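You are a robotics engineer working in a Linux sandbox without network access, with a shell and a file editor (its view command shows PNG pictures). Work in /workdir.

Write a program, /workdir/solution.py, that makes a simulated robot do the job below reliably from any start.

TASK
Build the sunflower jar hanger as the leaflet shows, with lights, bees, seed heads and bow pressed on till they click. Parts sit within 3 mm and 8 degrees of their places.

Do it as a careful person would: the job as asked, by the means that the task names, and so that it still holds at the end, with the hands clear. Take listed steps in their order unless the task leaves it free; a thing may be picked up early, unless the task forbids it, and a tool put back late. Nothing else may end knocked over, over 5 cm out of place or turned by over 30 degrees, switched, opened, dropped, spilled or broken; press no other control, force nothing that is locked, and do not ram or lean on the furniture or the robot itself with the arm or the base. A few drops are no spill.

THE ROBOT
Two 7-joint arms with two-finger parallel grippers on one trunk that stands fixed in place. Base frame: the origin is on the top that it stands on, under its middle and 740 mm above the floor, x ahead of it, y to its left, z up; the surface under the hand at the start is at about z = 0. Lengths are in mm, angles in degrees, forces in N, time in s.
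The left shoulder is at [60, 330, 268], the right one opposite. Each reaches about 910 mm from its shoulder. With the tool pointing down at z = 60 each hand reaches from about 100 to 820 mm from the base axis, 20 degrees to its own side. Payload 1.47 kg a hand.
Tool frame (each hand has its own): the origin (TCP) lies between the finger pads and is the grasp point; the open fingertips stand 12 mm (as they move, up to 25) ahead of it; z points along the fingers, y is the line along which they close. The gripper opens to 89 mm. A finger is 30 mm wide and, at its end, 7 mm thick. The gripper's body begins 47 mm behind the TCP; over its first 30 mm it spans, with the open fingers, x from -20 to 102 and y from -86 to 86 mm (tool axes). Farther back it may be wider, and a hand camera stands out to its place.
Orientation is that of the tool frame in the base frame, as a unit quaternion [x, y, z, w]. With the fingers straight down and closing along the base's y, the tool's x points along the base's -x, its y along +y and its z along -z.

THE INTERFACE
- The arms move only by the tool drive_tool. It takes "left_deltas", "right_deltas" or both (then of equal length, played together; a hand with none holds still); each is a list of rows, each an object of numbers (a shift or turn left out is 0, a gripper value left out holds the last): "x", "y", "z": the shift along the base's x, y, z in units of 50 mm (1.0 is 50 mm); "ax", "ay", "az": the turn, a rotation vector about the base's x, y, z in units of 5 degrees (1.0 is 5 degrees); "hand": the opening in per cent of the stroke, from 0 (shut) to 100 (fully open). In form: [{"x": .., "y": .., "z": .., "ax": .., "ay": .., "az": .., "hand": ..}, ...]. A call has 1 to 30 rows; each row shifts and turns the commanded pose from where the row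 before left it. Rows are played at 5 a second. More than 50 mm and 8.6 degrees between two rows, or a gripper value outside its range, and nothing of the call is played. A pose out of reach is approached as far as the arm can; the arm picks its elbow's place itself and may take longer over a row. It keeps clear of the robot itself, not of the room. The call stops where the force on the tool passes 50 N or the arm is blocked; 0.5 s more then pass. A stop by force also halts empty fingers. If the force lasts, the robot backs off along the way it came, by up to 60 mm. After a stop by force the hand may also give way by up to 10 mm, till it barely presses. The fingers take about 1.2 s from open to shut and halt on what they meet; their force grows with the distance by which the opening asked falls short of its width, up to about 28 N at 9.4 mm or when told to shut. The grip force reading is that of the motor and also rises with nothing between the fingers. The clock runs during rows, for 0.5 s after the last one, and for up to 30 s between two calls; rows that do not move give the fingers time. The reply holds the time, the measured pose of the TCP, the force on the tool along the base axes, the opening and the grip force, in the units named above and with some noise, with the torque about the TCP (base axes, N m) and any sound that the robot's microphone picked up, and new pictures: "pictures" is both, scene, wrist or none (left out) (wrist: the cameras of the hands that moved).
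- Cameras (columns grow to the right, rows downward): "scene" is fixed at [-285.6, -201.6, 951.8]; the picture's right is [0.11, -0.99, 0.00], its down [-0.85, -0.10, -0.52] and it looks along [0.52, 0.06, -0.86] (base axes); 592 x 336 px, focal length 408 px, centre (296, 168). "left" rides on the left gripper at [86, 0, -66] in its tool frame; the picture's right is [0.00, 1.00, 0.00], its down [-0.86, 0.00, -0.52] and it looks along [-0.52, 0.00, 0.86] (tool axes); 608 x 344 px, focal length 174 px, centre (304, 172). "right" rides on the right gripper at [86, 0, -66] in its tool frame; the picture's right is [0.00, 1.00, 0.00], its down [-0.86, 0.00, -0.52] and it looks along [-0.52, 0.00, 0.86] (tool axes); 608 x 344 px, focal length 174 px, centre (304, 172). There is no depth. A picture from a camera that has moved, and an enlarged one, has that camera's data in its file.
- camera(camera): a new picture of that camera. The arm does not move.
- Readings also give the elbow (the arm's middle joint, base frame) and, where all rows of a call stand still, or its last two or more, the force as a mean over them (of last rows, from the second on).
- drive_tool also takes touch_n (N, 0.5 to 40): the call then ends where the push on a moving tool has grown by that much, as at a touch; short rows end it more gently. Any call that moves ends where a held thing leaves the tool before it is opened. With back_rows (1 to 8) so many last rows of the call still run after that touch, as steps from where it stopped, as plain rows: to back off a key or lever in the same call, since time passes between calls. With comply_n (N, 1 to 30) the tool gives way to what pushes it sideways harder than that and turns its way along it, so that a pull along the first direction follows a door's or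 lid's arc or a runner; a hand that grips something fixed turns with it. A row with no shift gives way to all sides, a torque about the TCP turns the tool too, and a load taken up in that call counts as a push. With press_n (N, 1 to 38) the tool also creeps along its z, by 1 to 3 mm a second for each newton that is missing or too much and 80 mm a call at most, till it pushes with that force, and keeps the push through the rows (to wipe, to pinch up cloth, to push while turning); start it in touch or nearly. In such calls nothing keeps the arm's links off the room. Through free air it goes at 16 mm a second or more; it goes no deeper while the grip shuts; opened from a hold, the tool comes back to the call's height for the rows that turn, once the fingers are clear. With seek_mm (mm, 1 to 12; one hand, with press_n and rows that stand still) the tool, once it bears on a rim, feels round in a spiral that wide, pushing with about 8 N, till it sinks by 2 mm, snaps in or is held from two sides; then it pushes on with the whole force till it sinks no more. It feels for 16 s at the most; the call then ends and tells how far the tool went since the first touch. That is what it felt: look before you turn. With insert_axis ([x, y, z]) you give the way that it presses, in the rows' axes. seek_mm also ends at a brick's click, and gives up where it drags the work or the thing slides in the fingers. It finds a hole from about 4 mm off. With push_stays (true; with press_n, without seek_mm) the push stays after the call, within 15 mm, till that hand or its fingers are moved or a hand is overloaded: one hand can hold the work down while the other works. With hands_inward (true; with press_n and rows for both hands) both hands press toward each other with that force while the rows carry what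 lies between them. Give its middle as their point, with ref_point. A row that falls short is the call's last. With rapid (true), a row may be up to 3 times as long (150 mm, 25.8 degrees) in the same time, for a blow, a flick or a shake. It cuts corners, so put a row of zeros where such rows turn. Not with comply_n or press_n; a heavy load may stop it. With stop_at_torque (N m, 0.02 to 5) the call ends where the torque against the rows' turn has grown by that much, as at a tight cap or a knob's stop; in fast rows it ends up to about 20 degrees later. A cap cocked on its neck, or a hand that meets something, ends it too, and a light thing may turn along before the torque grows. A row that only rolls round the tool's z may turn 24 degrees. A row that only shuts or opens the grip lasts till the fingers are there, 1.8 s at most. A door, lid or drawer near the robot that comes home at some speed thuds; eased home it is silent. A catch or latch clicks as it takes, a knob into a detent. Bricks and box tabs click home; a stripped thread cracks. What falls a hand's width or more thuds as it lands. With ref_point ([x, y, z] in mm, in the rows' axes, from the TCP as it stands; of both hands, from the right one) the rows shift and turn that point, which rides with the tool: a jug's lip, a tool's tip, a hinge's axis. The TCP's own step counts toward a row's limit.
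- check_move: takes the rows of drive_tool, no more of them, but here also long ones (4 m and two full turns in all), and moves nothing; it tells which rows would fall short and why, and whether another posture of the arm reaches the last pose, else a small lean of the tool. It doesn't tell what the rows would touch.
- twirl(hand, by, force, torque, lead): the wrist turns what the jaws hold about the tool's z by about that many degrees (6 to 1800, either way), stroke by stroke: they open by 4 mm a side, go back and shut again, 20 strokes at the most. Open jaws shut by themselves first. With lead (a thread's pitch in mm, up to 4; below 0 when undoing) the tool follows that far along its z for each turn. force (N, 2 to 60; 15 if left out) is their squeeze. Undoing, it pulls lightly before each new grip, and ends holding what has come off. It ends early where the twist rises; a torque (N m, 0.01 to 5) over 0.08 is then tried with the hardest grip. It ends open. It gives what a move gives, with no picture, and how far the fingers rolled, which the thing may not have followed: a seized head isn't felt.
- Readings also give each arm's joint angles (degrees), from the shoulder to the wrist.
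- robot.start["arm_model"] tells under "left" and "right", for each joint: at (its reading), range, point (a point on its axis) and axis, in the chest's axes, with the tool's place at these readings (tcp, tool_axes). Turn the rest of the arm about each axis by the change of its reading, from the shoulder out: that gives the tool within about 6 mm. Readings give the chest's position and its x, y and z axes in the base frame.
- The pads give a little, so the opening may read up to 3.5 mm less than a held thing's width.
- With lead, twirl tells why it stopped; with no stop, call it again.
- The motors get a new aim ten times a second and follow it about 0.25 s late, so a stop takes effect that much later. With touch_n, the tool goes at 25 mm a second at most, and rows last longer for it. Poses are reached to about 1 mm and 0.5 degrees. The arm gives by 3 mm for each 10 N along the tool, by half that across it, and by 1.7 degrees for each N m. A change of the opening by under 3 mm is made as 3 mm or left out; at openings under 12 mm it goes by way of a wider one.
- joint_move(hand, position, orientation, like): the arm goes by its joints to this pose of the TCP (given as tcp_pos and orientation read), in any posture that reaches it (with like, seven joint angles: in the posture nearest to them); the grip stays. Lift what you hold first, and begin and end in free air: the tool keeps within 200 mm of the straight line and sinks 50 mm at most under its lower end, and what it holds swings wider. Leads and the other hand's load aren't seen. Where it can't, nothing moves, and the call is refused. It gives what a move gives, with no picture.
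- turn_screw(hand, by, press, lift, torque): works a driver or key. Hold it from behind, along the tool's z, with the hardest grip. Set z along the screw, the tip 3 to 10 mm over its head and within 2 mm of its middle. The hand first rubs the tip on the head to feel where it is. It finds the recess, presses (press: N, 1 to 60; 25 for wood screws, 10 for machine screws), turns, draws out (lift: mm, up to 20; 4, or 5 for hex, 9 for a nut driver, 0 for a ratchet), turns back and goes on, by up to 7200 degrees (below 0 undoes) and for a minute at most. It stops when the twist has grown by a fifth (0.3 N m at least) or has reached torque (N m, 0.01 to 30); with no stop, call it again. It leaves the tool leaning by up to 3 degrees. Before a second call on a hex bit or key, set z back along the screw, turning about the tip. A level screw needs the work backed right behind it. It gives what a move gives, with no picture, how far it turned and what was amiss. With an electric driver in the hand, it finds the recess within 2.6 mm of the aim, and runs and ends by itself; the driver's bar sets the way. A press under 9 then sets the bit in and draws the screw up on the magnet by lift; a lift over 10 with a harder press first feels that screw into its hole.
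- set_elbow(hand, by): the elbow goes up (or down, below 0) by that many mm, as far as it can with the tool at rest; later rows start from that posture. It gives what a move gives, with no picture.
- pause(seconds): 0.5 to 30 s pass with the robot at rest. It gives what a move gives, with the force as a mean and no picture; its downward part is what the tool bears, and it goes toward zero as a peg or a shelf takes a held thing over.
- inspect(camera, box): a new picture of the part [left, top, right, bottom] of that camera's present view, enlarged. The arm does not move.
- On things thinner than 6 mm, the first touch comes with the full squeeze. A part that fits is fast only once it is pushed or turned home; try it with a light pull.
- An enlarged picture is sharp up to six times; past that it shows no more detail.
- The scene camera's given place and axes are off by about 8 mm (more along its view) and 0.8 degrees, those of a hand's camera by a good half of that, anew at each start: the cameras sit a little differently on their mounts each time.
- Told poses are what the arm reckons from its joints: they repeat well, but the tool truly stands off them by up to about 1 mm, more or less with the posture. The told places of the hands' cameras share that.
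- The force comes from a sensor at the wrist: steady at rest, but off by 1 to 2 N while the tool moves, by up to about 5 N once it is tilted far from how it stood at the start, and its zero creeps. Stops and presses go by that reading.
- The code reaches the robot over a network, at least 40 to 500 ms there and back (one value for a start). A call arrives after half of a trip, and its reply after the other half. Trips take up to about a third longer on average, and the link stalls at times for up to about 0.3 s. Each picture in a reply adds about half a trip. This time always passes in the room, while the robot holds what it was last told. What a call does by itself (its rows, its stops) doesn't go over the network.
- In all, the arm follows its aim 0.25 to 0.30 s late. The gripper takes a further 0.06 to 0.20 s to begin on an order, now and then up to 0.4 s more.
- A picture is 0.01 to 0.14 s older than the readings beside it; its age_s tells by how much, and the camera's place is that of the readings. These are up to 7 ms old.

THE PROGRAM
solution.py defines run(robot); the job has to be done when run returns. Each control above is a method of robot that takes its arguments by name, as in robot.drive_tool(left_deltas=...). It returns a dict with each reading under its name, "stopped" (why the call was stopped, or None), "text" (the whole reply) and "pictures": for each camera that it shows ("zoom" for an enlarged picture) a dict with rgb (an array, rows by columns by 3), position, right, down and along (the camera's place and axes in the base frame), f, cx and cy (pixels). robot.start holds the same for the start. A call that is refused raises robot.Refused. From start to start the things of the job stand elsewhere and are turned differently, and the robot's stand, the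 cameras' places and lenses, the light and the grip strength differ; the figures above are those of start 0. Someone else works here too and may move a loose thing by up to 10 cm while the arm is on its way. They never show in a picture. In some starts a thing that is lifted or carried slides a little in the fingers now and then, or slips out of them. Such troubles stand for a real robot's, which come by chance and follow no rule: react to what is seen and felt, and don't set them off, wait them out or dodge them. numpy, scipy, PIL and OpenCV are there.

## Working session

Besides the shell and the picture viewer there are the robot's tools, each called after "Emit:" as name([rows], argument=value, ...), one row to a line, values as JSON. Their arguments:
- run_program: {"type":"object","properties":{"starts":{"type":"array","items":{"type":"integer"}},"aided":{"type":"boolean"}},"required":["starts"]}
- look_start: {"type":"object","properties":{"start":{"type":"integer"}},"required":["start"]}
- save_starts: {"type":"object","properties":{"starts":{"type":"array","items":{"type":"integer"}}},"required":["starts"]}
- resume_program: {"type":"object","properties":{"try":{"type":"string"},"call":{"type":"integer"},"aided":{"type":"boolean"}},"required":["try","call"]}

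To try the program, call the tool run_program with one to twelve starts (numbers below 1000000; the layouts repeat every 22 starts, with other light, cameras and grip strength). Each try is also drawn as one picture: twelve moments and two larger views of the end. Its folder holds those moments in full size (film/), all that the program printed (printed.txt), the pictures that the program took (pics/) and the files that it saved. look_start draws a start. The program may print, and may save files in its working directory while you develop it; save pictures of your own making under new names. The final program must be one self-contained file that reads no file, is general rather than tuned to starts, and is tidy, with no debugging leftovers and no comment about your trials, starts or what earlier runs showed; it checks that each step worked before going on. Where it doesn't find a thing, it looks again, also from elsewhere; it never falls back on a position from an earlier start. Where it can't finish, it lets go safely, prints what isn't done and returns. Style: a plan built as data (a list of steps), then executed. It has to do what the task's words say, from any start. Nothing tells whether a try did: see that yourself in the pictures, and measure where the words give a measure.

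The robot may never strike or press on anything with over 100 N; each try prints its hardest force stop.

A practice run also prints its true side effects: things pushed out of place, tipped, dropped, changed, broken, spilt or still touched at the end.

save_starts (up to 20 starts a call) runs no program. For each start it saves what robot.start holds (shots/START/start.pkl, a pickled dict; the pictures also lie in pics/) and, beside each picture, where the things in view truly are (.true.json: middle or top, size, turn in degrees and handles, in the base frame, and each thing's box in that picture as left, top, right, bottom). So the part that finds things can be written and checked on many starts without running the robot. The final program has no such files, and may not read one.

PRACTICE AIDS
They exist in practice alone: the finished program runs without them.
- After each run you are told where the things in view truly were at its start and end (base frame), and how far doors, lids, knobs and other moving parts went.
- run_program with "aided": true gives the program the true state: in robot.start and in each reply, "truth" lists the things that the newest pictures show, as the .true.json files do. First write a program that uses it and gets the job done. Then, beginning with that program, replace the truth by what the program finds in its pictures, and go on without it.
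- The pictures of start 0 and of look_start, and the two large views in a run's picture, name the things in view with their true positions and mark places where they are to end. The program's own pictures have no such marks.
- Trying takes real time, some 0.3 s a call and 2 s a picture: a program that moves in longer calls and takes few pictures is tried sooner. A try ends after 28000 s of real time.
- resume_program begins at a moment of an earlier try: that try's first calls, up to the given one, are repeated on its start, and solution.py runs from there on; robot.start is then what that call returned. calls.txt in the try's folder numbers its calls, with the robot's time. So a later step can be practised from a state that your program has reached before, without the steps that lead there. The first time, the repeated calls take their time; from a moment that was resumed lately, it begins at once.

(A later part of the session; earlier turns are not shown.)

```bash
cd /workdir; cat dev/src/30_space.py dev/src/40_picture.py dev/src/60_body.py
```

```text
# ---------------------------------------------------------------- free space and paths

LEAFLET_SIZE, LEAFLET_LEAN = (428.0, 306.0), 30.0
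# The work place as seen from the middle of the leaflet's foot (x into the leaflet, y to its left).
TABLE = ((-590.0, 205.0), (-650.0, 650.0))
WALLS = np.array([[-1.0, 0.0, 208.0], [-0.392, 0.920, 715.0]])
HOVER = 60.0


def gap_between(a, radii_a, b, radii_b):
    """Least gap between two sets of balls, for each row of a."""
    squared = (a ** 2).sum(-1)[..., None] + (b ** 2).sum(-1)[..., None, :] - 2 * a @ np.swapaxes(b, -1, -2)
    return (np.sqrt(np.maximum(squared, 0)) - radii_a[:, None] - radii_b).min((-1, -2))


class Space:
    """The room left for one arm, with a given opening and load, among the given things."""

    def __init__(self, hand, leaflet, other_balls, things, opening, load=None):
        self.hand, self.to_room = hand, inverse(leaflet)
        self.pads, self.rest = hand_balls(opening)
        self.load = np.zeros((0, 4)) if load is None else load
        self.robot = np.vstack([FIXED_BALLS, other_balls + [0, 0, 0, 25]])
        self.tree = cKDTree(things if len(things) else [[0, 0, -1e4]])

    def from_room(self, centres, radii):
        x, y, z = np.moveaxis(apply(self.to_room, centres), -1, 0)
        sin, cos = np.sin(np.radians(LEAFLET_LEAN)), np.cos(np.radians(LEAFLET_LEAN))
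        front, along = z * sin - x * cos, x * sin + z * cos
        beyond = np.maximum(along - LEAFLET_SIZE[1], 0)
        profile = np.where(beyond > 0, np.hypot(front, beyond), front)
        profile = np.where(front < 0, np.maximum(z - LEAFLET_SIZE[1] * cos, 0), profile)
        gap = np.hypot(profile, np.maximum(np.abs(y) - LEAFLET_SIZE[0] / 2, 0))
        for a, b, c in WALLS:
            gap = np.minimum(gap, a * x + b * y + c)
        return (gap - radii).min(-1)

    def from_things(self, centres, radii):
        gap = np.full(centres.shape[:-1], 100.0)
        low = centres[..., 2] - radii < 80
        gap[low] = self.tree.query(centres[low], distance_upper_bound=90)[0]
        return np.minimum((gap - radii).min(-1), 25)

    def hand_gap(self, tools):
        """Spare room round the hand at these tool poses; below 0 it is too tight."""
        small = np.vstack([self.pads, self.load])
        pads, rest = apply(tools, small[:, :3]), apply(tools, self.rest[:, :3])
        radii = self.rest[:, 3]
        return np.min([
            self.from_room(pads, small[:, 3]) - 6, self.from_things(pads, small[:, 3]) - 1.5,
            gap_between(pads, small[:, 3], self.robot[:, :3], self.robot[:, 3]) - 4,
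            self.from_room(rest, radii) - 8, self.from_things(rest, radii) - 4,
            (rest[..., 2] - radii).min(-1) - 6,
            gap_between(rest, radii, self.robot[:, :3], self.robot[:, 3]) - 6], 0)

    def arm_gap(self, q):
        """Spare room round the arm's links in these postures."""
        frames, places, tools = chain(self.hand, q)
        links, radii = link_balls(frames, places), ARM_BALLS[:, 4]
        hand = np.vstack([self.rest, self.load, self.pads[::5]])
        front = np.concatenate([links[:, WRIST_BALLS], apply(tools, hand[:, :3])], 1)
        front_radii = np.concatenate([radii[WRIST_BALLS], hand[:, 3]])
        return np.min([
            self.from_room(links, radii) - 12, (links[..., 2] - radii).min(-1) - 25,
            self.from_things(links[:, WRIST_BALLS], radii[WRIST_BALLS]) - 4,
            gap_between(links[:, 5:], radii[5:], self.robot[:, :3], self.robot[:, 3]) - 10,
            gap_between(front, front_radii, links[:, SHOULDER_BALLS], radii[SHOULDER_BALLS]) - 6,
            gap_between(apply(tools, self.rest[-5:, :3]), self.rest[-5:, 3], links[:, 6:14], radii[6:14]) - 4], 0)

    def gap(self, q):
        return np.minimum(self.arm_gap(q), self.hand_gap(chain(self.hand, q)[2]))

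    def reach(self, tools, near=None, rise=HOVER, tries=10):
        """For each tool pose: the cost of getting there from straight above, and the posture to begin in."""
        tools = np.asarray(tools)
        costs, best = np.full(len(tools), np.inf), np.zeros((len(tools), 7))
        room = self.hand_gap(tools)
        for height in np.linspace(0, rise, 6)[1:] if rise else ():
            open_ = room > 0
            room[open_] = np.minimum(room[open_], self.hand_gap(raised(tools[open_], height)))
        open_ = np.flatnonzero(room > 0)
        q, index = postures(self.hand, tools[open_])
        index = open_[index]
        cost = awkwardness(q) + np.maximum(5 - room[index], 0) / 4
        if near is not None:
            cost += np.abs(q - near).max(1) / 250 + np.abs(q - near).mean(1) / 100
        order = np.lexsort((cost, index))
        q, index, cost = q[order], index[order], cost[order]
        rank = np.arange(len(q)) - np.searchsorted(index, index)
        for first, last in ((0, 2), (2, tries), (tries, 5 * tries)):
            k = np.flatnonzero((rank >= first) & (rank < last) & np.isinf(costs[index]))
            gap = self.arm_gap(q[k]) if len(k) else np.zeros(0)
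            k, gap = k[gap > 0], gap[gap > 0]
            if not len(k):
                continue
            goal = raised(tools[index[k]], rise)
            above = follow(self.hand, q[k], goal, 2)
            gap = np.minimum(gap, self.arm_gap(above))
            good = (gap > 0) & (slack(above) > 5) & (apart(chain(self.hand, above)[2], goal)[0] < 1)
            for i, total, start in zip(index[k][good], (cost[k] + np.maximum(15 - gap, 0) / 15)[good], above[good]):
                if total < costs[i]:
                    costs[i], best[i] = total, start
        return costs, best

    def route(self, start, goal):
        """Postures that lead from start to goal by straight moves of the joints, or None."""
        ends = np.array([start, goal])
        need = np.minimum(self.gap(ends), 10) - 1.5

        def free(a, b):
            q = np.linspace(a, b, int(np.abs(b - a).max() / 2.5) + 3)
            close = np.abs(q[:, None] - ends).max(-1) < 12
            return np.all(self.gap(q) > np.where(close, need, max(need.min(), 4)).min(-1))

        if free(start, goal):
            return [start, goal]
        tools = chain(self.hand, ends)[2]
        lifted = [follow(self.hand, ends, raised(tools, by)) for by in (40, 100, 200)]
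        folded = [ends * [1, 0, 0, 0, 0, 0, 1] + [0, q2, 0, q4, 0, 180 - q2 - q4, 0]
                  for q2, q4 in ((-30, 120), (-10, 80), (0, 45))]
        mixed = [np.where(np.arange(7) == 6, pair[::-1], pair) for pair in lifted[1:] + folded]
        random = np.random.default_rng(0)
        share = random.random((80, 1))
        scattered = share * lifted[1][0] + (1 - share) * lifted[1][1] + random.normal(0, 22, (80, 7))
        nodes = np.vstack(lifted + folded + mixed + [scattered])
        nodes = nodes[slack(nodes) > 3]
        nodes = np.vstack([ends, nodes[self.gap(nodes) > 2]])
        length = np.abs(nodes[:, None] - nodes) @ [1, 1.5, 1, 1, 0.5, 0.5, 0.3] + 25
        queue, done = [(0.0, 0.0, [0])], set()
        while queue:
            _, so_far, way = heapq.heappop(queue)
            here = way[-1]
            if here in done or (len(way) > 1 and not free(nodes[way[-2]], nodes[here])):
                continue
            if here == 1:
                return list(nodes[way])
            done.add(here)
            for k in set(range(len(nodes))) - done:
                heapq.heappush(queue, (so_far + length[here, k] + length[k, 1] * (k != 1),
                                       so_far + length[here, k], way + [k]))
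        return None


def short_legs(hand, a, b):
    """Cut a straight move of the joints into legs on which the tool runs nearly straight."""
    p = chain(hand, np.linspace(a, b, 15))[2][:, :3, 3]
    bulge = norm(p - np.linspace(p[0], p[-1], 15)).max()
    if bulge < 110 and p[:, 2].min() > min(p[0, 2], p[-1, 2]) - 25 and np.abs(b - a).max() < 170:
        return [b]
    return short_legs(hand, a, (a + b) / 2) + short_legs(hand, (a + b) / 2, b)
# ---------------------------------------------------------------- pictures

@dataclass
class Picture:
    """A picture with its camera's pose (x right, y down, z along the view)."""
    rgb: np.ndarray
    camera: np.ndarray
    f: float
    centre: np.ndarray
    hand: str = None
    tool: np.ndarray = None
    opening: float = STROKE
    hidden: np.ndarray = None

    def __post_init__(self):
        self.hidden = np.zeros(self.rgb.shape[:2], np.uint8)

    def project(self, points):
        p = apply(inverse(self.camera), points)
        pixels = self.f * p[..., :2] / np.maximum(p[..., 2:], 1e-3) + self.centre
        return np.where(p[..., 2:] > 5, pixels, -1e4)

    def rays(self, pixels):
        d = (np.asarray(pixels, float) - self.centre) / self.f
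        return np.concatenate([d, np.ones(d.shape[:-1] + (1,))], -1) @ self.camera[:3, :3].T

    def at_height(self, pixels, z):
        d, eye = self.rays(pixels), self.camera[:3, 3]
        return eye + d * (z - eye[2]) / np.minimum(d[..., 2:], -1e-3)

    def scale(self, point):
        """Pixels per mm at that point."""
        return self.f / max(apply(inverse(self.camera), point)[2], 10.0)

    def shows(self, pixels, border=2):
        """Whether the pixels lie in the picture and aren't hidden by the robot."""
        h, w = self.hidden.shape
        u, v = pixels[..., 0], pixels[..., 1]
        inside = (u > border) & (u < w - 1 - border) & (v > border) & (v < h - 1 - border)
        return inside & (self.hidden[np.clip(v, 0, h - 1).astype(int), np.clip(u, 0, w - 1).astype(int)] == 0)

    def hide(self, points):
        """Mark the outline of a convex body as hiding what lies behind it."""
        p = apply(inverse(self.camera), points)
        if p[:, 2].max() > 20:
            pixels = self.f * p[:, :2] / np.maximum(p[:, 2:], 8.0) + self.centre
            cv2.fillConvexPoly(self.hidden, cv2.convexHull(np.clip(pixels, -2e4, 2e4).astype(np.int32)), 1)

    def hide_fingers(self, margin):
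        tip, y = fingertip(self.opening), self.opening / 2
        for s in (-1, 1):
            for x, y0, y1, z0, z1 in ((15, y, y + 7, tip - 40, tip), (9, y, y + 12, tip - 45, tip - 14),
                                      (16, y + 2, y + 20, tip - 56, tip - 38), (17, y + 8, y + 42, -80, tip - 50)):
                self.hide(apply(self.tool, box((-x, min(s * y0, s * y1), z0), (x, max(s * y0, s * y1), z1), margin)))
        self.hide(apply(self.tool, box((-20, -45, -75), (20, 45, -47), margin)))

    def hide_balls(self, balls):
        for ball in balls:
            self.hide(ball[:3] + ball[3] * SPHERE)


def box(low, high, margin=0.0):
    return np.array([[x, y, z] for x in (low[0] - margin, high[0] + margin)
                     for y in (low[1] - margin, high[1] + margin) for z in (low[2] - margin, high[2] + margin)], float)


SPHERE = unit(np.array([[x, y, z] for x in (-1, 0, 1) for y in (-1, 0, 1) for z in (-1, 0, 1) if x or y or z], float))


def sample(image, pixels):
    """The image's values at these pixels, whatever the shape of their array."""
    grid = np.float32(pixels).reshape(-1, 2)
    padded = np.resize(grid, (len(grid) // 1024 + 1, 1024, 2))
    values = cv2.remap(image, padded, None, cv2.INTER_LINEAR, borderMode=cv2.BORDER_REPLICATE)
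    return values.reshape((-1,) + image.shape[2:])[:len(grid)].reshape(pixels.shape[:-1] + image.shape[2:])


def blur(image, sigma):
    return cv2.GaussianBlur(np.float32(image), (0, 0), max(sigma, 0.1))


# The leaflet's title and drawings: middle and half size on the sheet, and how dark they are.
LEAFLET_INK = [(-154, 220, 42, 22, .7), (-51, 220, 42, 22, .35), (52, 217, 42, 22, .4), (155, 220, 42, 22, .35),
               (-154, 128, 42, 22, .35), (-51, 130, 42, 24, .35), (52, 130, 42, 24, .3), (148, 122, 42, 23, .3),
               (-138, 24, 33, 17, .35), (-25, 49, 56, 30, .9), (131, 45, 53, 35, .9), (-12, 289, 188, 9, .5)]


def on_leaflet(u, v):
    lean = np.radians(LEAFLET_LEAN)
    return np.stack([v * np.sin(lean), -u, v * np.cos(lean)], -1)


def find_leaflet(pictures):
    """The pose of the leaflet's foot, found by the pattern of its drawings, or None."""
    def matcher(step):
        u, v = np.meshgrid(np.arange(-208.0, 209, 2), np.arange(4.0, 303, 2))
        ink = sum(dark * ((np.abs(u - a) < w) & (np.abs(v - b) < h)) for a, b, w, h, dark in LEAFLET_INK)
        pick = np.s_[step // 4::step // 2, step // 4::step // 2]
        ink, points = blur(ink, step / 4)[pick].ravel(), on_leaflet(u[pick], v[pick]).reshape(-1, 3)
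        shades = []
        for p in pictures:
            red, sigma = np.log(p.rgb[..., 0] + 30.0), step / 2.5 * p.scale(np.array([550.0, -100, 100]))
            shades.append(np.clip(blur(red, 6 * sigma + 8) - blur(red, sigma), -0.3, 0.4))

        def score(places):
            T = np.array([flat(x, y, 0, yaw) for x, y, yaw in places])
            total = 0
            for p, shade in zip(pictures, shades):
                pixels = p.project(apply(T, points))
                seen = p.shows(pixels)
                count = np.maximum(seen.sum(1, keepdims=True), 1)
                a, b = [(x - (x * seen).sum(1, keepdims=True) / count) * seen for x in (sample(shade, pixels), ink)]
                match = (a * b).sum(1) / (np.maximum(norm(a), 0.04 * np.sqrt(count[:, 0])) * norm(b) + 1e-6)
                total = total + np.maximum(match, 0) ** 2 * seen.mean(1)
            return total
        return score

    coarse, fine = matcher(24), matcher(8)
    places = np.array([[r * np.cos(np.radians(yaw)) - s * np.sin(np.radians(yaw)),
                        r * np.sin(np.radians(yaw)) + s * np.cos(np.radians(yaw)), yaw]
                       for yaw in range(-75, 76, 8) for r in range(200, 760, 20) for s in range(-620, 621, 22)])
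    scores = np.concatenate([coarse(some) for some in np.array_split(places, 20)])
    fits = [minimize(lambda x: -fine([x])[0], guess, method="Nelder-Mead",
                     options=dict(initial_simplex=guess + np.diag([12, 12, 4, 0])[:, :3], xatol=0.3, fatol=1e-3))
            for guess in places[np.argsort(-scores)[:12]]]
    best = min(fits, key=lambda fit: fit.fun)
    find_leaflet.debug = sorted((round(f.fun, 2), *f.x.round()) for f in fits)
    return flat(best.x[0], best.x[1], 0, best.x[2]) if best.fun < -0.3 else None
# ---------------------------------------------------------------- driving the robot

class Body:
    """The robot's controls, in poses and mm."""

    def __init__(self, robot):
        self.robot, self.reading = robot, robot.start
        self.mount_error = {hand: np.eye(4) for hand in HANDS}
        self.calibrated = set()

    def call(self, control, **arguments):
        try:
            reply = getattr(self.robot, control)(**arguments)
        except self.robot.Refused as refusal:
            raise Trouble(f"{control} was refused: {refusal}") from None
        if "left_tcp_pos" in reply:
            self.reading = reply
        return reply

    def tool(self, hand):
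        return pose(self.reading[hand + "_tcp_pos"], Rotation.from_quat(self.reading[hand + "_orientation"]).as_matrix())

    def joints(self, hand):
        return np.array(self.reading[hand + "_joint angles"], float)

    def opening(self, hand):
        return float(self.reading[hand + "_grip_width"])

    def force(self, hand):
        return np.array(self.reading[hand + "_wrist_force"], float)

    def balls(self, hand, q=None):
        """Balls that fill that arm and its hand, as it stands or in the posture q."""
        frames, places, tools = chain(hand, self.joints(hand) if q is None else q)
        pads, rest = hand_balls(self.opening(hand))
        small = np.vstack([rest, pads[::5]])
        return np.vstack([np.c_[link_balls(frames, places)[0], ARM_BALLS[:, 4]],
                          np.c_[apply(tools[0], small[:, :3]), small[:, 3]]])

    def shift(self, hand, change, step=25.0, opening=None, rest=0, **options):
        """Move by a shift and a rotation vector in rows of that step; returns why it stopped, or None."""
        change = np.r_[change, np.zeros(6 - len(change))]
        count = int(np.clip(np.ceil(max(norm(change[:3]) / step, norm(change[3:]) / 6)), 1, 30 - rest))
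        row = dict(zip(("x", "y", "z", "ax", "ay", "az"), (change / count / np.repeat([50, 5], 3)).tolist()))
        if opening is not None:
            row["hand"] = float(np.clip(100 * opening / STROKE, 0, 100))
        return self.call("drive_tool", **{hand + "_deltas": [row] * count + [{}] * rest}, **options)["stopped"]

    def move(self, hand, goal, **options):
        return self.shift(hand, difference(self.tool(hand), goal), **options)

    def grip(self, hand, opening):
        self.shift(hand, [], opening=opening)
        return self.opening(hand)

    def swing(self, hand, q):
        """Go by the joints to that posture; returns why it stopped, or None."""
        T = chain(hand, q)[2][0]
        return self.call("joint_move", hand=hand, position=T[:3, 3].tolist(), like=q.tolist(),
                         orientation=Rotation.from_matrix(T[:3, :3]).as_quat().tolist())["stopped"]

    def picture(self, data, hand):
        """Wrap a picture, with the camera's calibration applied and the robot marked in it."""
        axes = np.column_stack([data["right"], data["down"], data["along"]])
        camera = pose(data["position"], Rotation.from_matrix(axes).as_matrix())
        p = Picture(data["rgb"], camera, data["f"], np.array([data["cx"], data["cy"]]) - 0.5)
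        if hand in HANDS:
            p.hand, p.tool, p.opening = hand, camera @ inverse(CAMERA_MOUNT), self.opening(hand)
            p.camera = camera @ self.mount_error[hand]
            p.hide_fingers(0.8 if hand in self.calibrated else 7.0)
        for arm in HANDS:
            balls = self.balls(arm)
            p.hide_balls(balls[:12 if arm == hand else None] * [1, 1, 1, 0.9])
        p.hide_balls(FIXED_BALLS * [1, 1, 1, 0.9])
        return p

    def look(self, hand, view=None):
        """A picture of that hand's camera: all of it, or the box view of it enlarged."""
        if view is None:
            return self.picture(self.call("camera", camera=hand)["pictures"][hand], hand)
        reply = self.call("inspect", camera=hand, box=[int(round(edge)) for edge in view])
        return self.picture(reply["pictures"]["zoom"], hand)

    def look_at(self, hand, points, margin=0.0):
        """A picture enlarged as far as it can be while it shows the points and a margin round them."""
        lens = self.robot.start["pictures"][hand]
        size = np.array(lens["rgb"].shape[1::-1], float)
        p = apply(inverse(self.tool(hand) @ CAMERA_MOUNT @ self.mount_error[hand]), points).reshape(-1, 3)
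        depth = np.maximum(p[:, 2:], 20.0)
        pixels, spread = lens["f"] * p[:, :2] / depth + [lens["cx"], lens["cy"]], lens["f"] * margin / depth
        low, high = (pixels - spread).min(0), (pixels + spread).max(0)
        half = size / 2 * np.clip(((high - low) / size).max(), 1 / 6, 1)
        if half[0] > 0.45 * size[0]:
            return self.look(hand)
        middle = np.clip((low + high) / 2, half, size - half)
        return self.look(hand, np.r_[middle - half, middle + half])
```

```bash
cd /workdir; cat dev/base.py dev/boardtop.py dev/ba.py dev/build.py dev/truthall.py dev/mont.py; ls v shots/0 shots/0/pics; cat solution.py | head -80
```

```text
import numpy as np, cv2, pickle, os, time
from scipy.spatial.transform import Rotation as Rot
def down(yaw, tilt=0.0):
    """tool orientation: yaw = direction in which the camera looks; tilt>0: fingers lean toward that direction"""
    return (Rot.from_euler('z',yaw,degrees=True)*Rot.from_euler('y',180-tilt,degrees=True)).as_matrix()
def ray(p,u,v):
    return p['along']+p['right']*(u-p['cx'])/p['f']+p['down']*(v-p['cy'])/p['f']
def hit(p,u,v,z=0):
    d=ray(p,u,v); return p['position']+d*(z-p['position'][2])/d[2]
def proj(p,X):
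    d=np.asarray(X,float)-p['position']; w=d@p['along']
    return np.stack([p['cx']+p['f']*(d@p['right'])/w,p['cy']+p['f']*(d@p['down'])/w],-1)
class Bot:
    def __init__(s,robot):
        s.r=robot; s.last=robot.start; s.log=[]
    def pose(s,h):
        return np.array(s.last[h+'_tcp_pos'],float),Rot.from_quat(s.last[h+'_orientation']).as_matrix()
    def call(s,name,**k):
        t=time.time(); r=getattr(s.r,name)(**k)
        if 'left_tcp_pos' in r: s.last=r
        s.dt=time.time()-t
        return r
    def move(s,h,p,R=None,hand=None,step=40,astep=7,settle=1,**k):
        p0,R0=s.pose(h); p=np.array(p,float)
        if R is None: R=R0
        w=Rot.from_matrix(R@R0.T).as_rotvec(degrees=True); d=p-p0
        n=int(max(1,np.ceil(np.linalg.norm(d)/step),np.ceil(np.linalg.norm(w)/astep)))
        row=dict(zip(['x','y','z','ax','ay','az'],map(float,np.r_[d/n/50,w/n/5])))
        if hand is not None: row['hand']=hand
        rows=[row]*n+[{}]*settle
        for i in range(0,len(rows),30):
            r=s.call('drive_tool',**{h+'_deltas':rows[i:i+30]},**k)
            if r['stopped']: print('STOP',r['stopped']); break
        p1,R1=s.pose(h)
        print(h,'to',p.round(1),'err',(p1-p).round(1),Rot.from_matrix(R1@R.T).as_rotvec(degrees=True).round(2),'q',s.last[h+'_joint angles'],'t',s.last['t'],'real %.1f'%s.dt)
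        return r
    def snap(s,cam,box=None,tag=''):
        r=s.call('camera',camera=cam) if box is None else s.call('inspect',camera=cam,box=[int(b) for b in box])
        p=dict(r['pictures'][cam if box is None else 'zoom']); p['cam']=cam; p['tag']=tag; p['box']=box
        p['read']={k:v for k,v in s.last.items() if k not in('pictures','text','truth','arm_model')}
        p['truth']=r.get('truth')
        s.log.append(p); return p
    def zoom(s,cam,ref,X,mag,tag=''):
        u,v=proj(ref,X); H,W=ref['rgb'].shape[:2]; w,h=W/mag,H/mag
        l=np.clip(u-w/2,0,W-w); t=np.clip(v-h/2,0,H-h)
        return s.snap(cam,[round(l),round(t),round(l+w),round(t+h)],tag)
    def save(s,name='log.pkl'):
        pickle.dump(s.log,open(name,'wb'))
CAM=np.array([86.,0,-66]); AX=np.array([-0.516,0,0.8566])
def view_pose(target,dist,yaw,tilt):
    R=down(yaw,tilt); cam=np.array(target,float)-dist*(R@AX)
    return cam-R@CAM,R
def ortho(p,x0,x1,y0,y1,res,z=0):
    """rows: x from x1 down to x0; cols: y from y1 to y0"""
    X,Y=np.meshgrid(np.arange(x1,x0,-res),np.arange(y1,y0,-res),indexing='ij')
    P=np.stack([X,Y,np.full(X.shape,float(z))],-1)
    uv=proj(p,P).astype(np.float32)-0.5
    uv[(P-p['position'])@p['along']<10]=-100
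    return cv2.remap(p['rgb'],uv[...,0],uv[...,1],cv2.INTER_LINEAR)
import sys; sys.path.insert(0,'/workdir/dev')
from ba import *
L=[p for p in pickle.load(open('runs/005_start0/log.pkl','rb')) if p['tag']=='board']
x=np.load('dev/ba0.npy'); views=[]
for i in range(0,len(L),7):
    V=[corrected(p,x) for p in L[i:i+7]]
    for p in V: p['position']=p['position']+x[9+3*(i//7):12+3*(i//7)]
    views.append(V)
Z=x[6]
def frame(o,a):
    a=np.radians(a); return np.array([o[0],o[1],0.]),np.array([[np.cos(a),-np.sin(a),0],[np.sin(a),np.cos(a),0],[0,0,1]])
def top(V,fr,z,xr,yr,res):
    X,Y=np.meshgrid(np.arange(xr[0],xr[1],res),np.arange(yr[1],yr[0],-res))
    P=np.stack([X,Y,np.full(X.shape,float(z))],-1)@fr[1].T+fr[0]
    out=None
    for p in V:
        uv=proj(p,P).astype(np.float32)-0.5
        im=cv2.remap(p['rgb'],uv[...,0],uv[...,1],cv2.INTER_CUBIC)
        ok=(uv[...,0]>2)&(uv[...,0]<605)&(uv[...,1]>2)&(uv[...,1]<341)
        if out is None: out=im
        else: out[ok]=im[ok]
    return out
if __name__=='__main__':
    fr=frame([281,-212],-131)
    im=top(views[0],fr,Z,(-180,180),(-115,115),0.2)[...,::-1].copy()
    for g in range(-160,180,20): cv2.putText(im,str(g),(int((g+180)*5)-10,14),0,0.45,(0,0,255),1); cv2.line(im,(int((g+180)*5),18),(int((g+180)*5),30),(0,0,255))
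    for g in range(-100,110,20): cv2.putText(im,str(g),(14,int((115-g)*5)+4),0,0.45,(0,0,255),1); cv2.line(im,(0,int((115-g)*5)),(10,int((115-g)*5)),(0,0,255))
    cv2.imwrite('v/a.png',im)
import sys; sys.path.insert(0,'/workdir/dev')
from base import *
from scipy.optimize import least_squares
np.set_printoptions(suppress=True,linewidth=200)
def camR(p): return np.array([p['right'],p['down'],p['along']]).T
def corrected(p,x):
    """x: rotvec(deg) and shift in the camera's own frame"""
    R=camR(p); u,s,vt=np.linalg.svd(R); R=u@vt
    R2=R@Rot.from_rotvec(x[:3],degrees=True).as_matrix()
    return dict(p,position=p['position']+R@x[3:6],right=R2[:,0],down=R2[:,1],along=R2[:,2])
if __name__=='__main__':
    L=[p for p in pickle.load(open('runs/005_start0/log.pkl','rb')) if p['tag']=='board']
    views=[L[i:i+7] for i in range(0,len(L),7)]
    sift=cv2.SIFT_create(contrastThreshold=0.01)
    F=[]
    res=0.33; box=(60,500,-430,10)
    for vi,V in enumerate(views):
        for p in V[1:]:
            o=ortho(p,*box,res,z=12); g=cv2.cvtColor(o,cv2.COLOR_RGB2GRAY)
            m=(o[...,2].astype(int)-o[...,0]>15).astype(np.uint8); m=cv2.morphologyEx(m,cv2.MORPH_CLOSE,np.ones((7,7))); m=cv2.erode(m,np.ones((25,25)))
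            k,d=sift.detectAndCompute(cv2.GaussianBlur(g,(0,0),0.8),m)
            if len(k)<3: continue
            xy=np.array([[box[1]-a.pt[1]*res,box[3]-a.pt[0]*res,12] for a in k])
            F.append((vi,p,xy,d,proj(p,xy)))
    M=[]
    for a in range(len(F)):
        for b in range(a):
            if F[a][0]==F[b][0]: continue
            mm=cv2.BFMatcher().knnMatch(F[a][3],F[b][3],k=2)
            I=np.array([(m.queryIdx,m.trainIdx) for m,n in mm if m.distance<0.65*n.distance and np.linalg.norm(F[a][2][m.queryIdx]-F[b][2][m.trainIdx])<8])
            if len(I)>4: M.append((a,b,I))
    print(len(M),sum(len(m[2]) for m in M))
    def hits(p,uv,z,k1,df):
        n=(uv-[p['cx'],p['cy']])/p['f']*(1+df); n=n*(1+k1*(n**2).sum(1,keepdims=True))
        d=p['along']+n[:,:1]*p['right']+n[:,1:]*p['down']; return (p['position']+d*((z-p['position'][2])/d[:,2:]))[:,:2]
    def resid(x,free):
        H=[];P=[]
        for f in F:
            p=corrected(f[1],x)
            if free&2: p['position']=p['position']+x[9+3*f[0]:12+3*f[0]]
            H.append(hits(p,f[4],x[6],0,x[8]*(free&1))); P.append(dict(p,f=p['f']/(1+x[8]*(free&1))))
        return np.r_[np.concatenate([((proj(P[b],np.c_[H[a][I[:,0]],np.full(len(I),x[6])])-F[b][4][I[:,1]])/3).ravel() for a,b,I in M]),x[9:]*1.5,x[7:9]*1e-3]
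    for free in (0,2,3):
        x0=np.zeros(9+24); x0[6]=12
        r=least_squares(resid,x0,args=(free,),loss='soft_l1',f_scale=0.2)
        print(free,r.x[:9].round(4),np.median(np.abs(r.fun)))
        if free&2: print(r.x[9:].reshape(-1,3).round(2).tolist())
        if free==2: np.save('dev/ba0.npy',r.x)
    for V in views[:3]:
        print([ (np.round(p['position']-V[0]['position'],2).tolist()) for p in V[1:]])
import glob,sys,shutil
s='\n\n'.join(open(f).read().rstrip('\n')+'\n' for f in sorted(glob.glob('/workdir/dev/src/*.py')))
open('/workdir/dev/main.py','w').write(s)
if 'final' in sys.argv: open('/workdir/solution.py','w').write(s)
import json,glob,collections
def load(s):
    out=[]
    for f in glob.glob(f'/workdir/shots/{s}/pics/*.true.json'):
        d=json.load(open(f))
        for t in d['things']:
            k=(t['name'],tuple(t.get('centre',t.get('top',[]))))
            if k not in [(o['name'],tuple(o.get('centre',o.get('top',[])))) for o in out]: out.append(t)
        for k in d: 
            if k not in('things','time_s'): print('KEY',k,d[k])
    return out
if __name__=='__main__':
  for s in range(22):
    T=load(s)
    print(s,dict(collections.Counter(t['name'] for t in T)))
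  for s in (1,3,12,21):
    print(s)
    for t in load(s): print('  ',{k:v for k,v in t.items() if k!='box'})
import sys,cv2,numpy as np
def mont(ims,cols,scale=1):
    h=max(i.shape[0] for i in ims); w=max(i.shape[1] for i in ims)
    rows=(len(ims)+cols-1)//cols
    M=np.zeros((rows*h,cols*w,3),np.uint8)
    for k,i in enumerate(ims):
        M[k//cols*h:k//cols*h+i.shape[0],k%cols*w:k%cols*w+i.shape[1]]=i
    if scale!=1: M=cv2.resize(M,None,fx=scale,fy=scale,interpolation=cv2.INTER_CUBIC if scale>1 else cv2.INTER_AREA)
    return M
if __name__=='__main__':
    out,cols,scale=sys.argv[1],int(sys.argv[2]),float(sys.argv[3])
    ims=[]
    for f in sys.argv[4:]:
        i=cv2.imread(f); cv2.putText(i,f[-34:],(3,12),0,0.4,(0,0,255),1); ims.append(i)
    cv2.imwrite(out,mont(ims,cols,scale))
shots/0:
pics
start.pkl

shots/0/pics:
000_left.json
000_left.png
000_left.true.json
000_right.json
000_right.png
000_right.true.json
000_scene.json
000_scene.png
000_scene.true.json

v:
a.png
b.png
c.png
leaflet_full.png
import sys,os; sys.path.insert(0,'/workdir/dev')
from base import *
from kin import *
np.set_printoptions(suppress=True,linewidth=200)
def run(robot):
    b=Bot(robot); h='right'
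    A=Arm(robot.start['arm_model'][h],np.array([0,0,268.]))
    def jm(p,R,like=None):
        t=b.last['t']
        try:
            k={} if like is None else dict(like=[float(a) for a in like])
            r=b.call('joint_move',hand=h,position=[float(a) for a in p],orientation=Rot.from_matrix(R).as_quat().tolist(),**k)
            print('JM',p,(b.pose(h)[0]-p).round(1),like if like is None else np.round(like),r[h+'_joint angles'],'dt %.1f real %.1f'%(r['t']-t,b.dt),r['stopped'],[l for l in r['text'].split('\n') if not l.startswith(('left','right','chest','t:'))])
        except robot.Refused as e: print('REF',p,e,'real %.1f'%b.dt)
    def ik(p,R,q3=0):
        az=np.degrees(np.arctan2(p[1]+330,p[0]-60)); yaw=np.degrees(np.arctan2(-R[1,0],-R[0,0]))
        q=np.array([az,-10,q3,120,0,70,0.]); 
        q[6]=(yaw-az+360)%360-180
        pp,RR,_,_=A.fk(q)
        return A.line(q,np.array(p,float),R)
    for p,yaw in [([400,-400,150],40),([400,-400,150],150),([400,-400,150],-60),([400,-400,150],-150),([300,-100,100],90),([560,-160,60],90),([720,-500,100],90),([450,-600,80],90),([500,100,100],90),([650,-500,80],90)]:
        q=ik(p,down(yaw)); jm(np.array(p),down(yaw),q)
    p=np.array([150,-120,60.]); jm(p,down(90),ik(p,down(90)))
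    def dr(rows,**k):
        t=b.last['t']; r=b.call('drive_tool',right_deltas=rows,**k); print(b.pose(h)[0],r[h+'_orientation'],r[h+'_wrist_force'],r[h+'_grip_width'],r[h+'_grip_force'],'dt %.1f'%(r['t']-t),r['stopped']); return r
    dr([{}]); dr([{}]*3)
    for i in range(5): dr([dict(x=0.3/50)])
    for i in range(5): dr([dict(x=-0.3/50)])
    for i in range(3): dr([dict(y=0.3/50)])
    for o in (100,70,50,30,15,0):
        dr([dict(hand=o)]); b.snap(h,[204,190,404,303],'fing'); b.snap(h,None,'fing')
        z=b.pose(h)[0][2]
        dr([dict(z=(32-z)/50)])
        dr([dict(z=-1/50)]*25,touch_n=3); dr([{}]*2)
        dr([dict(z=0.4)])
    print(robot.check_move(right_deltas=[dict(x=20)])['text'])
    b.save()
```

View /workdir/v/leaflet_full.png

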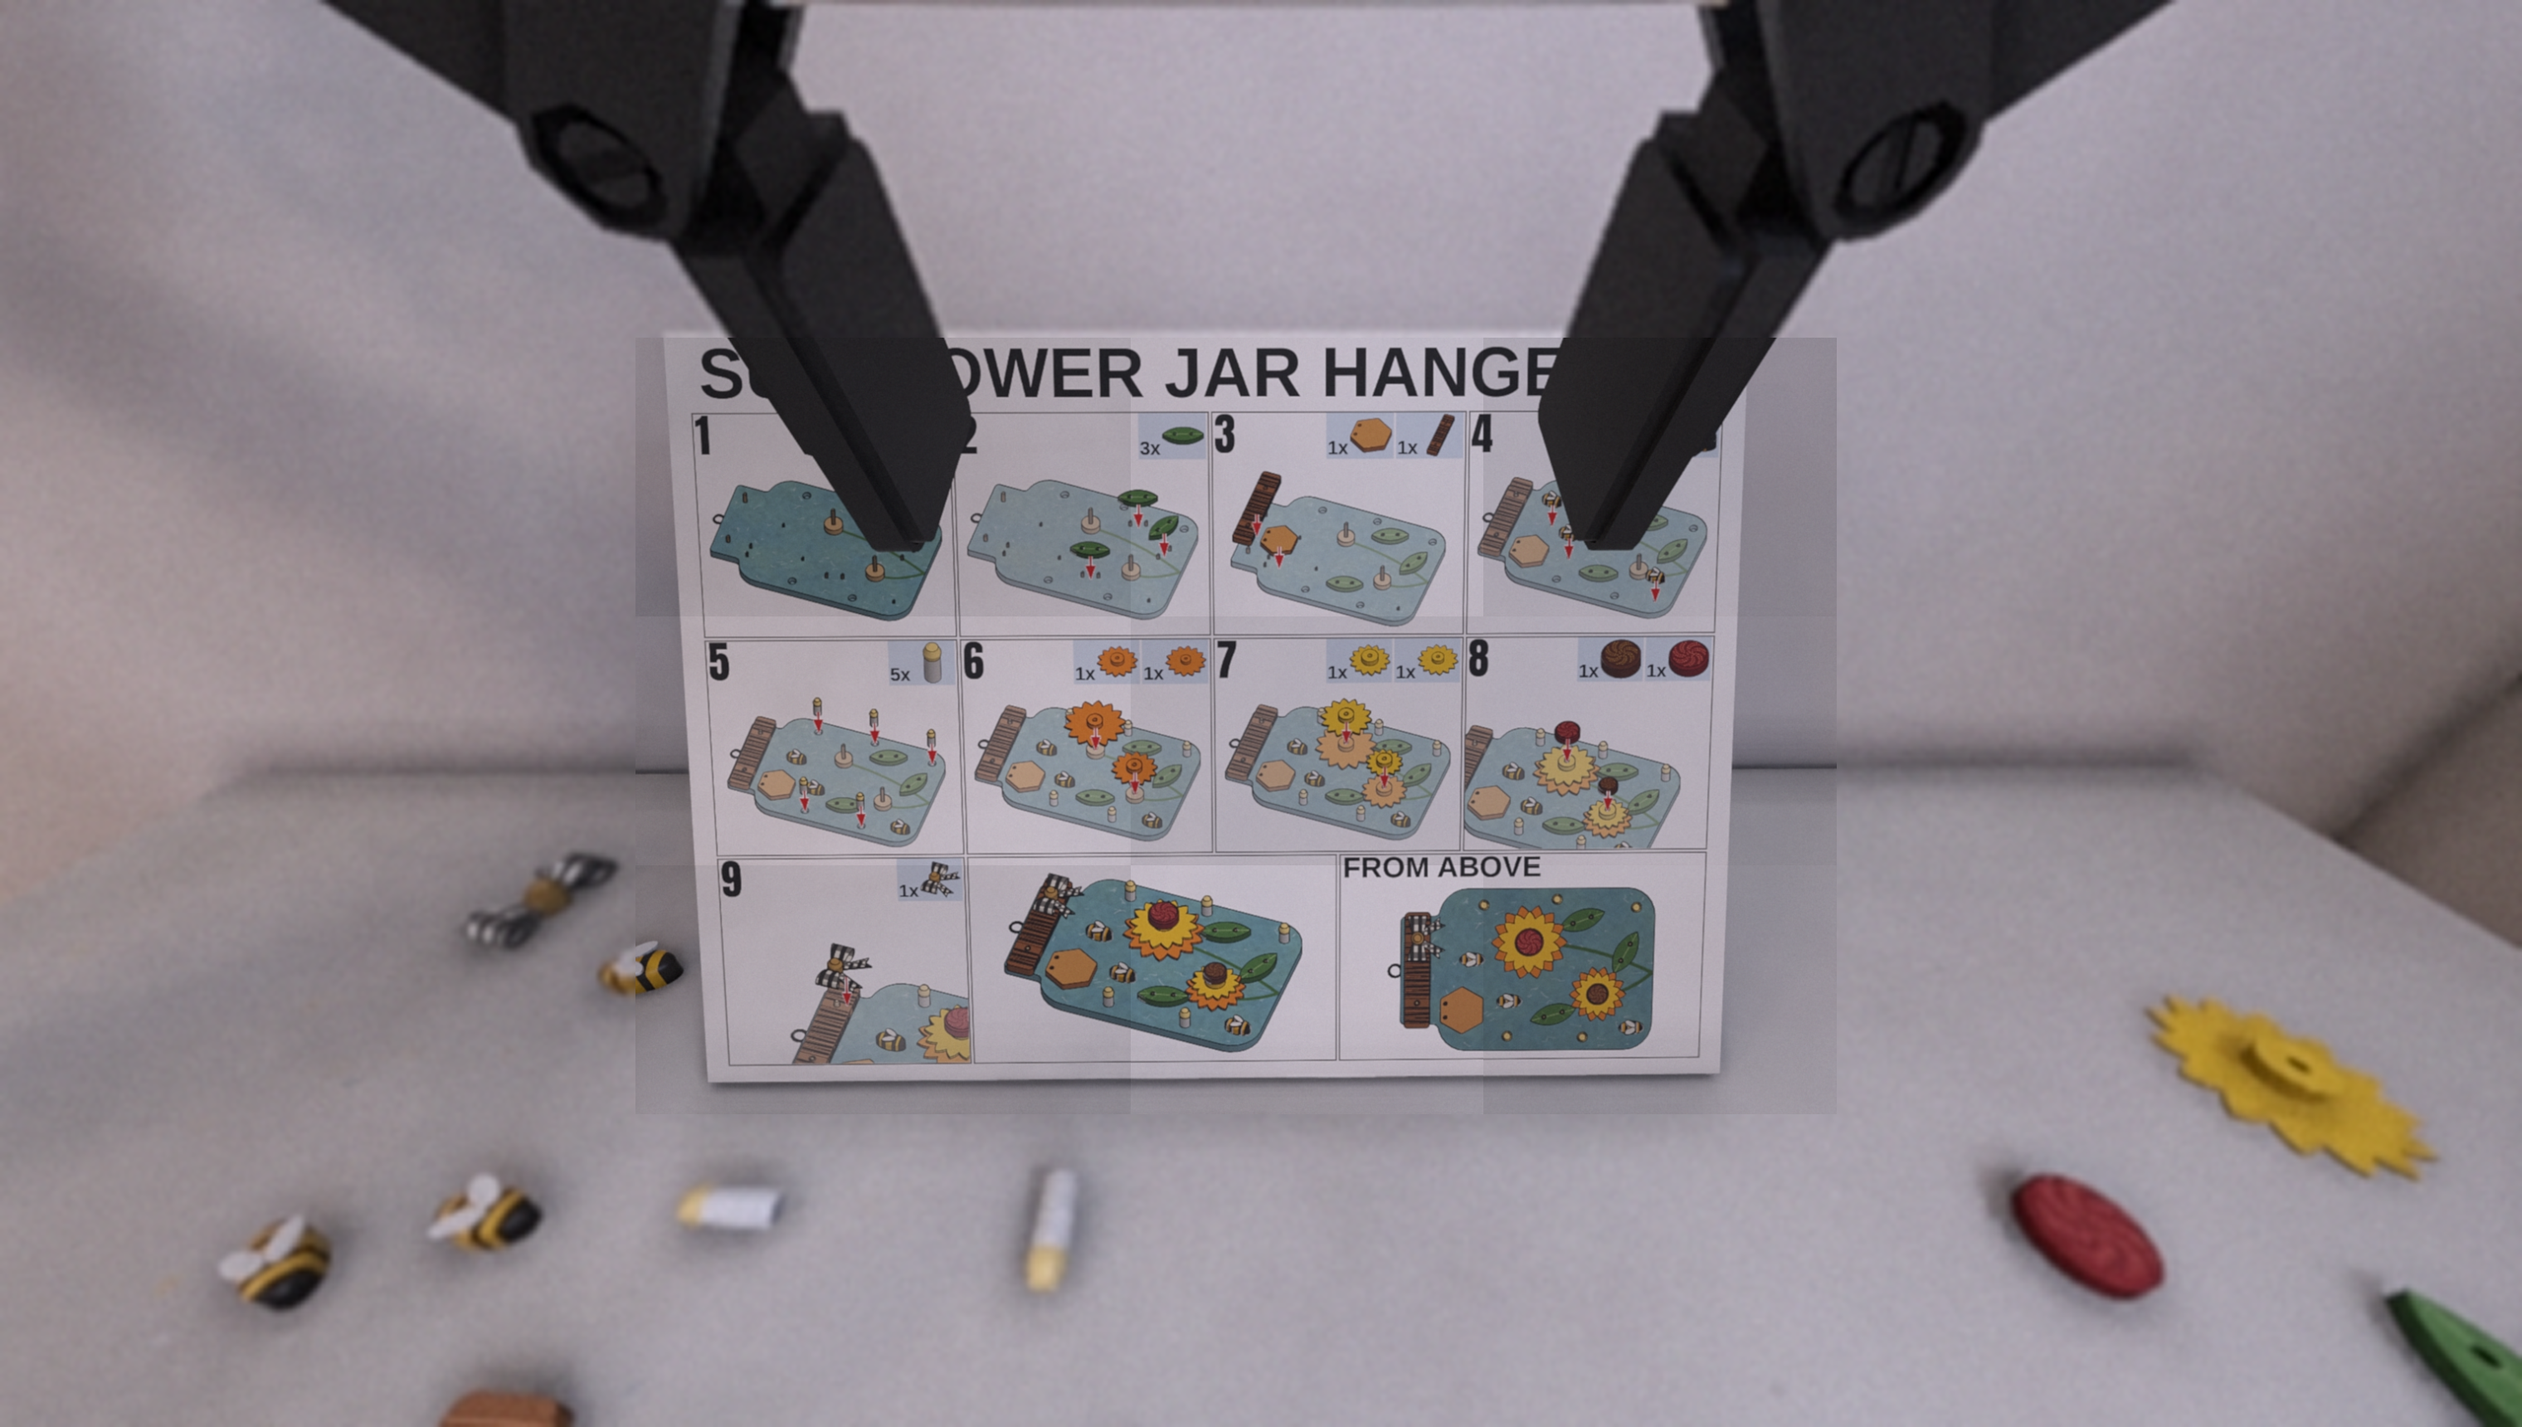

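```bash
cd /workdir; python3 dev/boardtop.py; python3 - <<'E'
import sys; sys.path.insert(0,'dev')
from boardtop import *
print(Z)
for V in views:
    p=V[0]; print(p['position'].round(1),p['along'].round(2),[round(q['f']) for q in V])
E
```

```text
11.28407927073226
[ 261.2 -195.7  241.3] [ 0.08 -0.08 -0.99] [174, 609, 609, 611, 609, 611, 605]
[ 201.4 -145.6  182.9] [ 0.39 -0.34 -0.86] [174, 605, 609, 609, 605, 611, 605]
[ 176.9 -211.3  183.4] [ 0.52 -0.   -0.86] [174, 609, 605, 609, 609, 609, 609]
[ 202.1 -302.8  209.3] [ 0.34  0.39 -0.86] [174, 611, 609, 609, 609, 605, 609]
[ 216.6 -212.5  234.3] [ 0.27 -0.   -0.96] [174, 611, 609, 609, 609, 605, 605]
[ 261.7 -110.2  183.2] [ 0.08 -0.51 -0.85] [174, 605, 611, 609, 609, 605, 609]
[ 357.4 -121.1  208.4] [-0.35 -0.39 -0.85] [174, 611, 611, 609, 605, 605, 609]
[ 271.1 -162.3  268. ] [ 0.03 -0.19 -0.98] [174, 605, 611, 609, 605, 605, 609]
```

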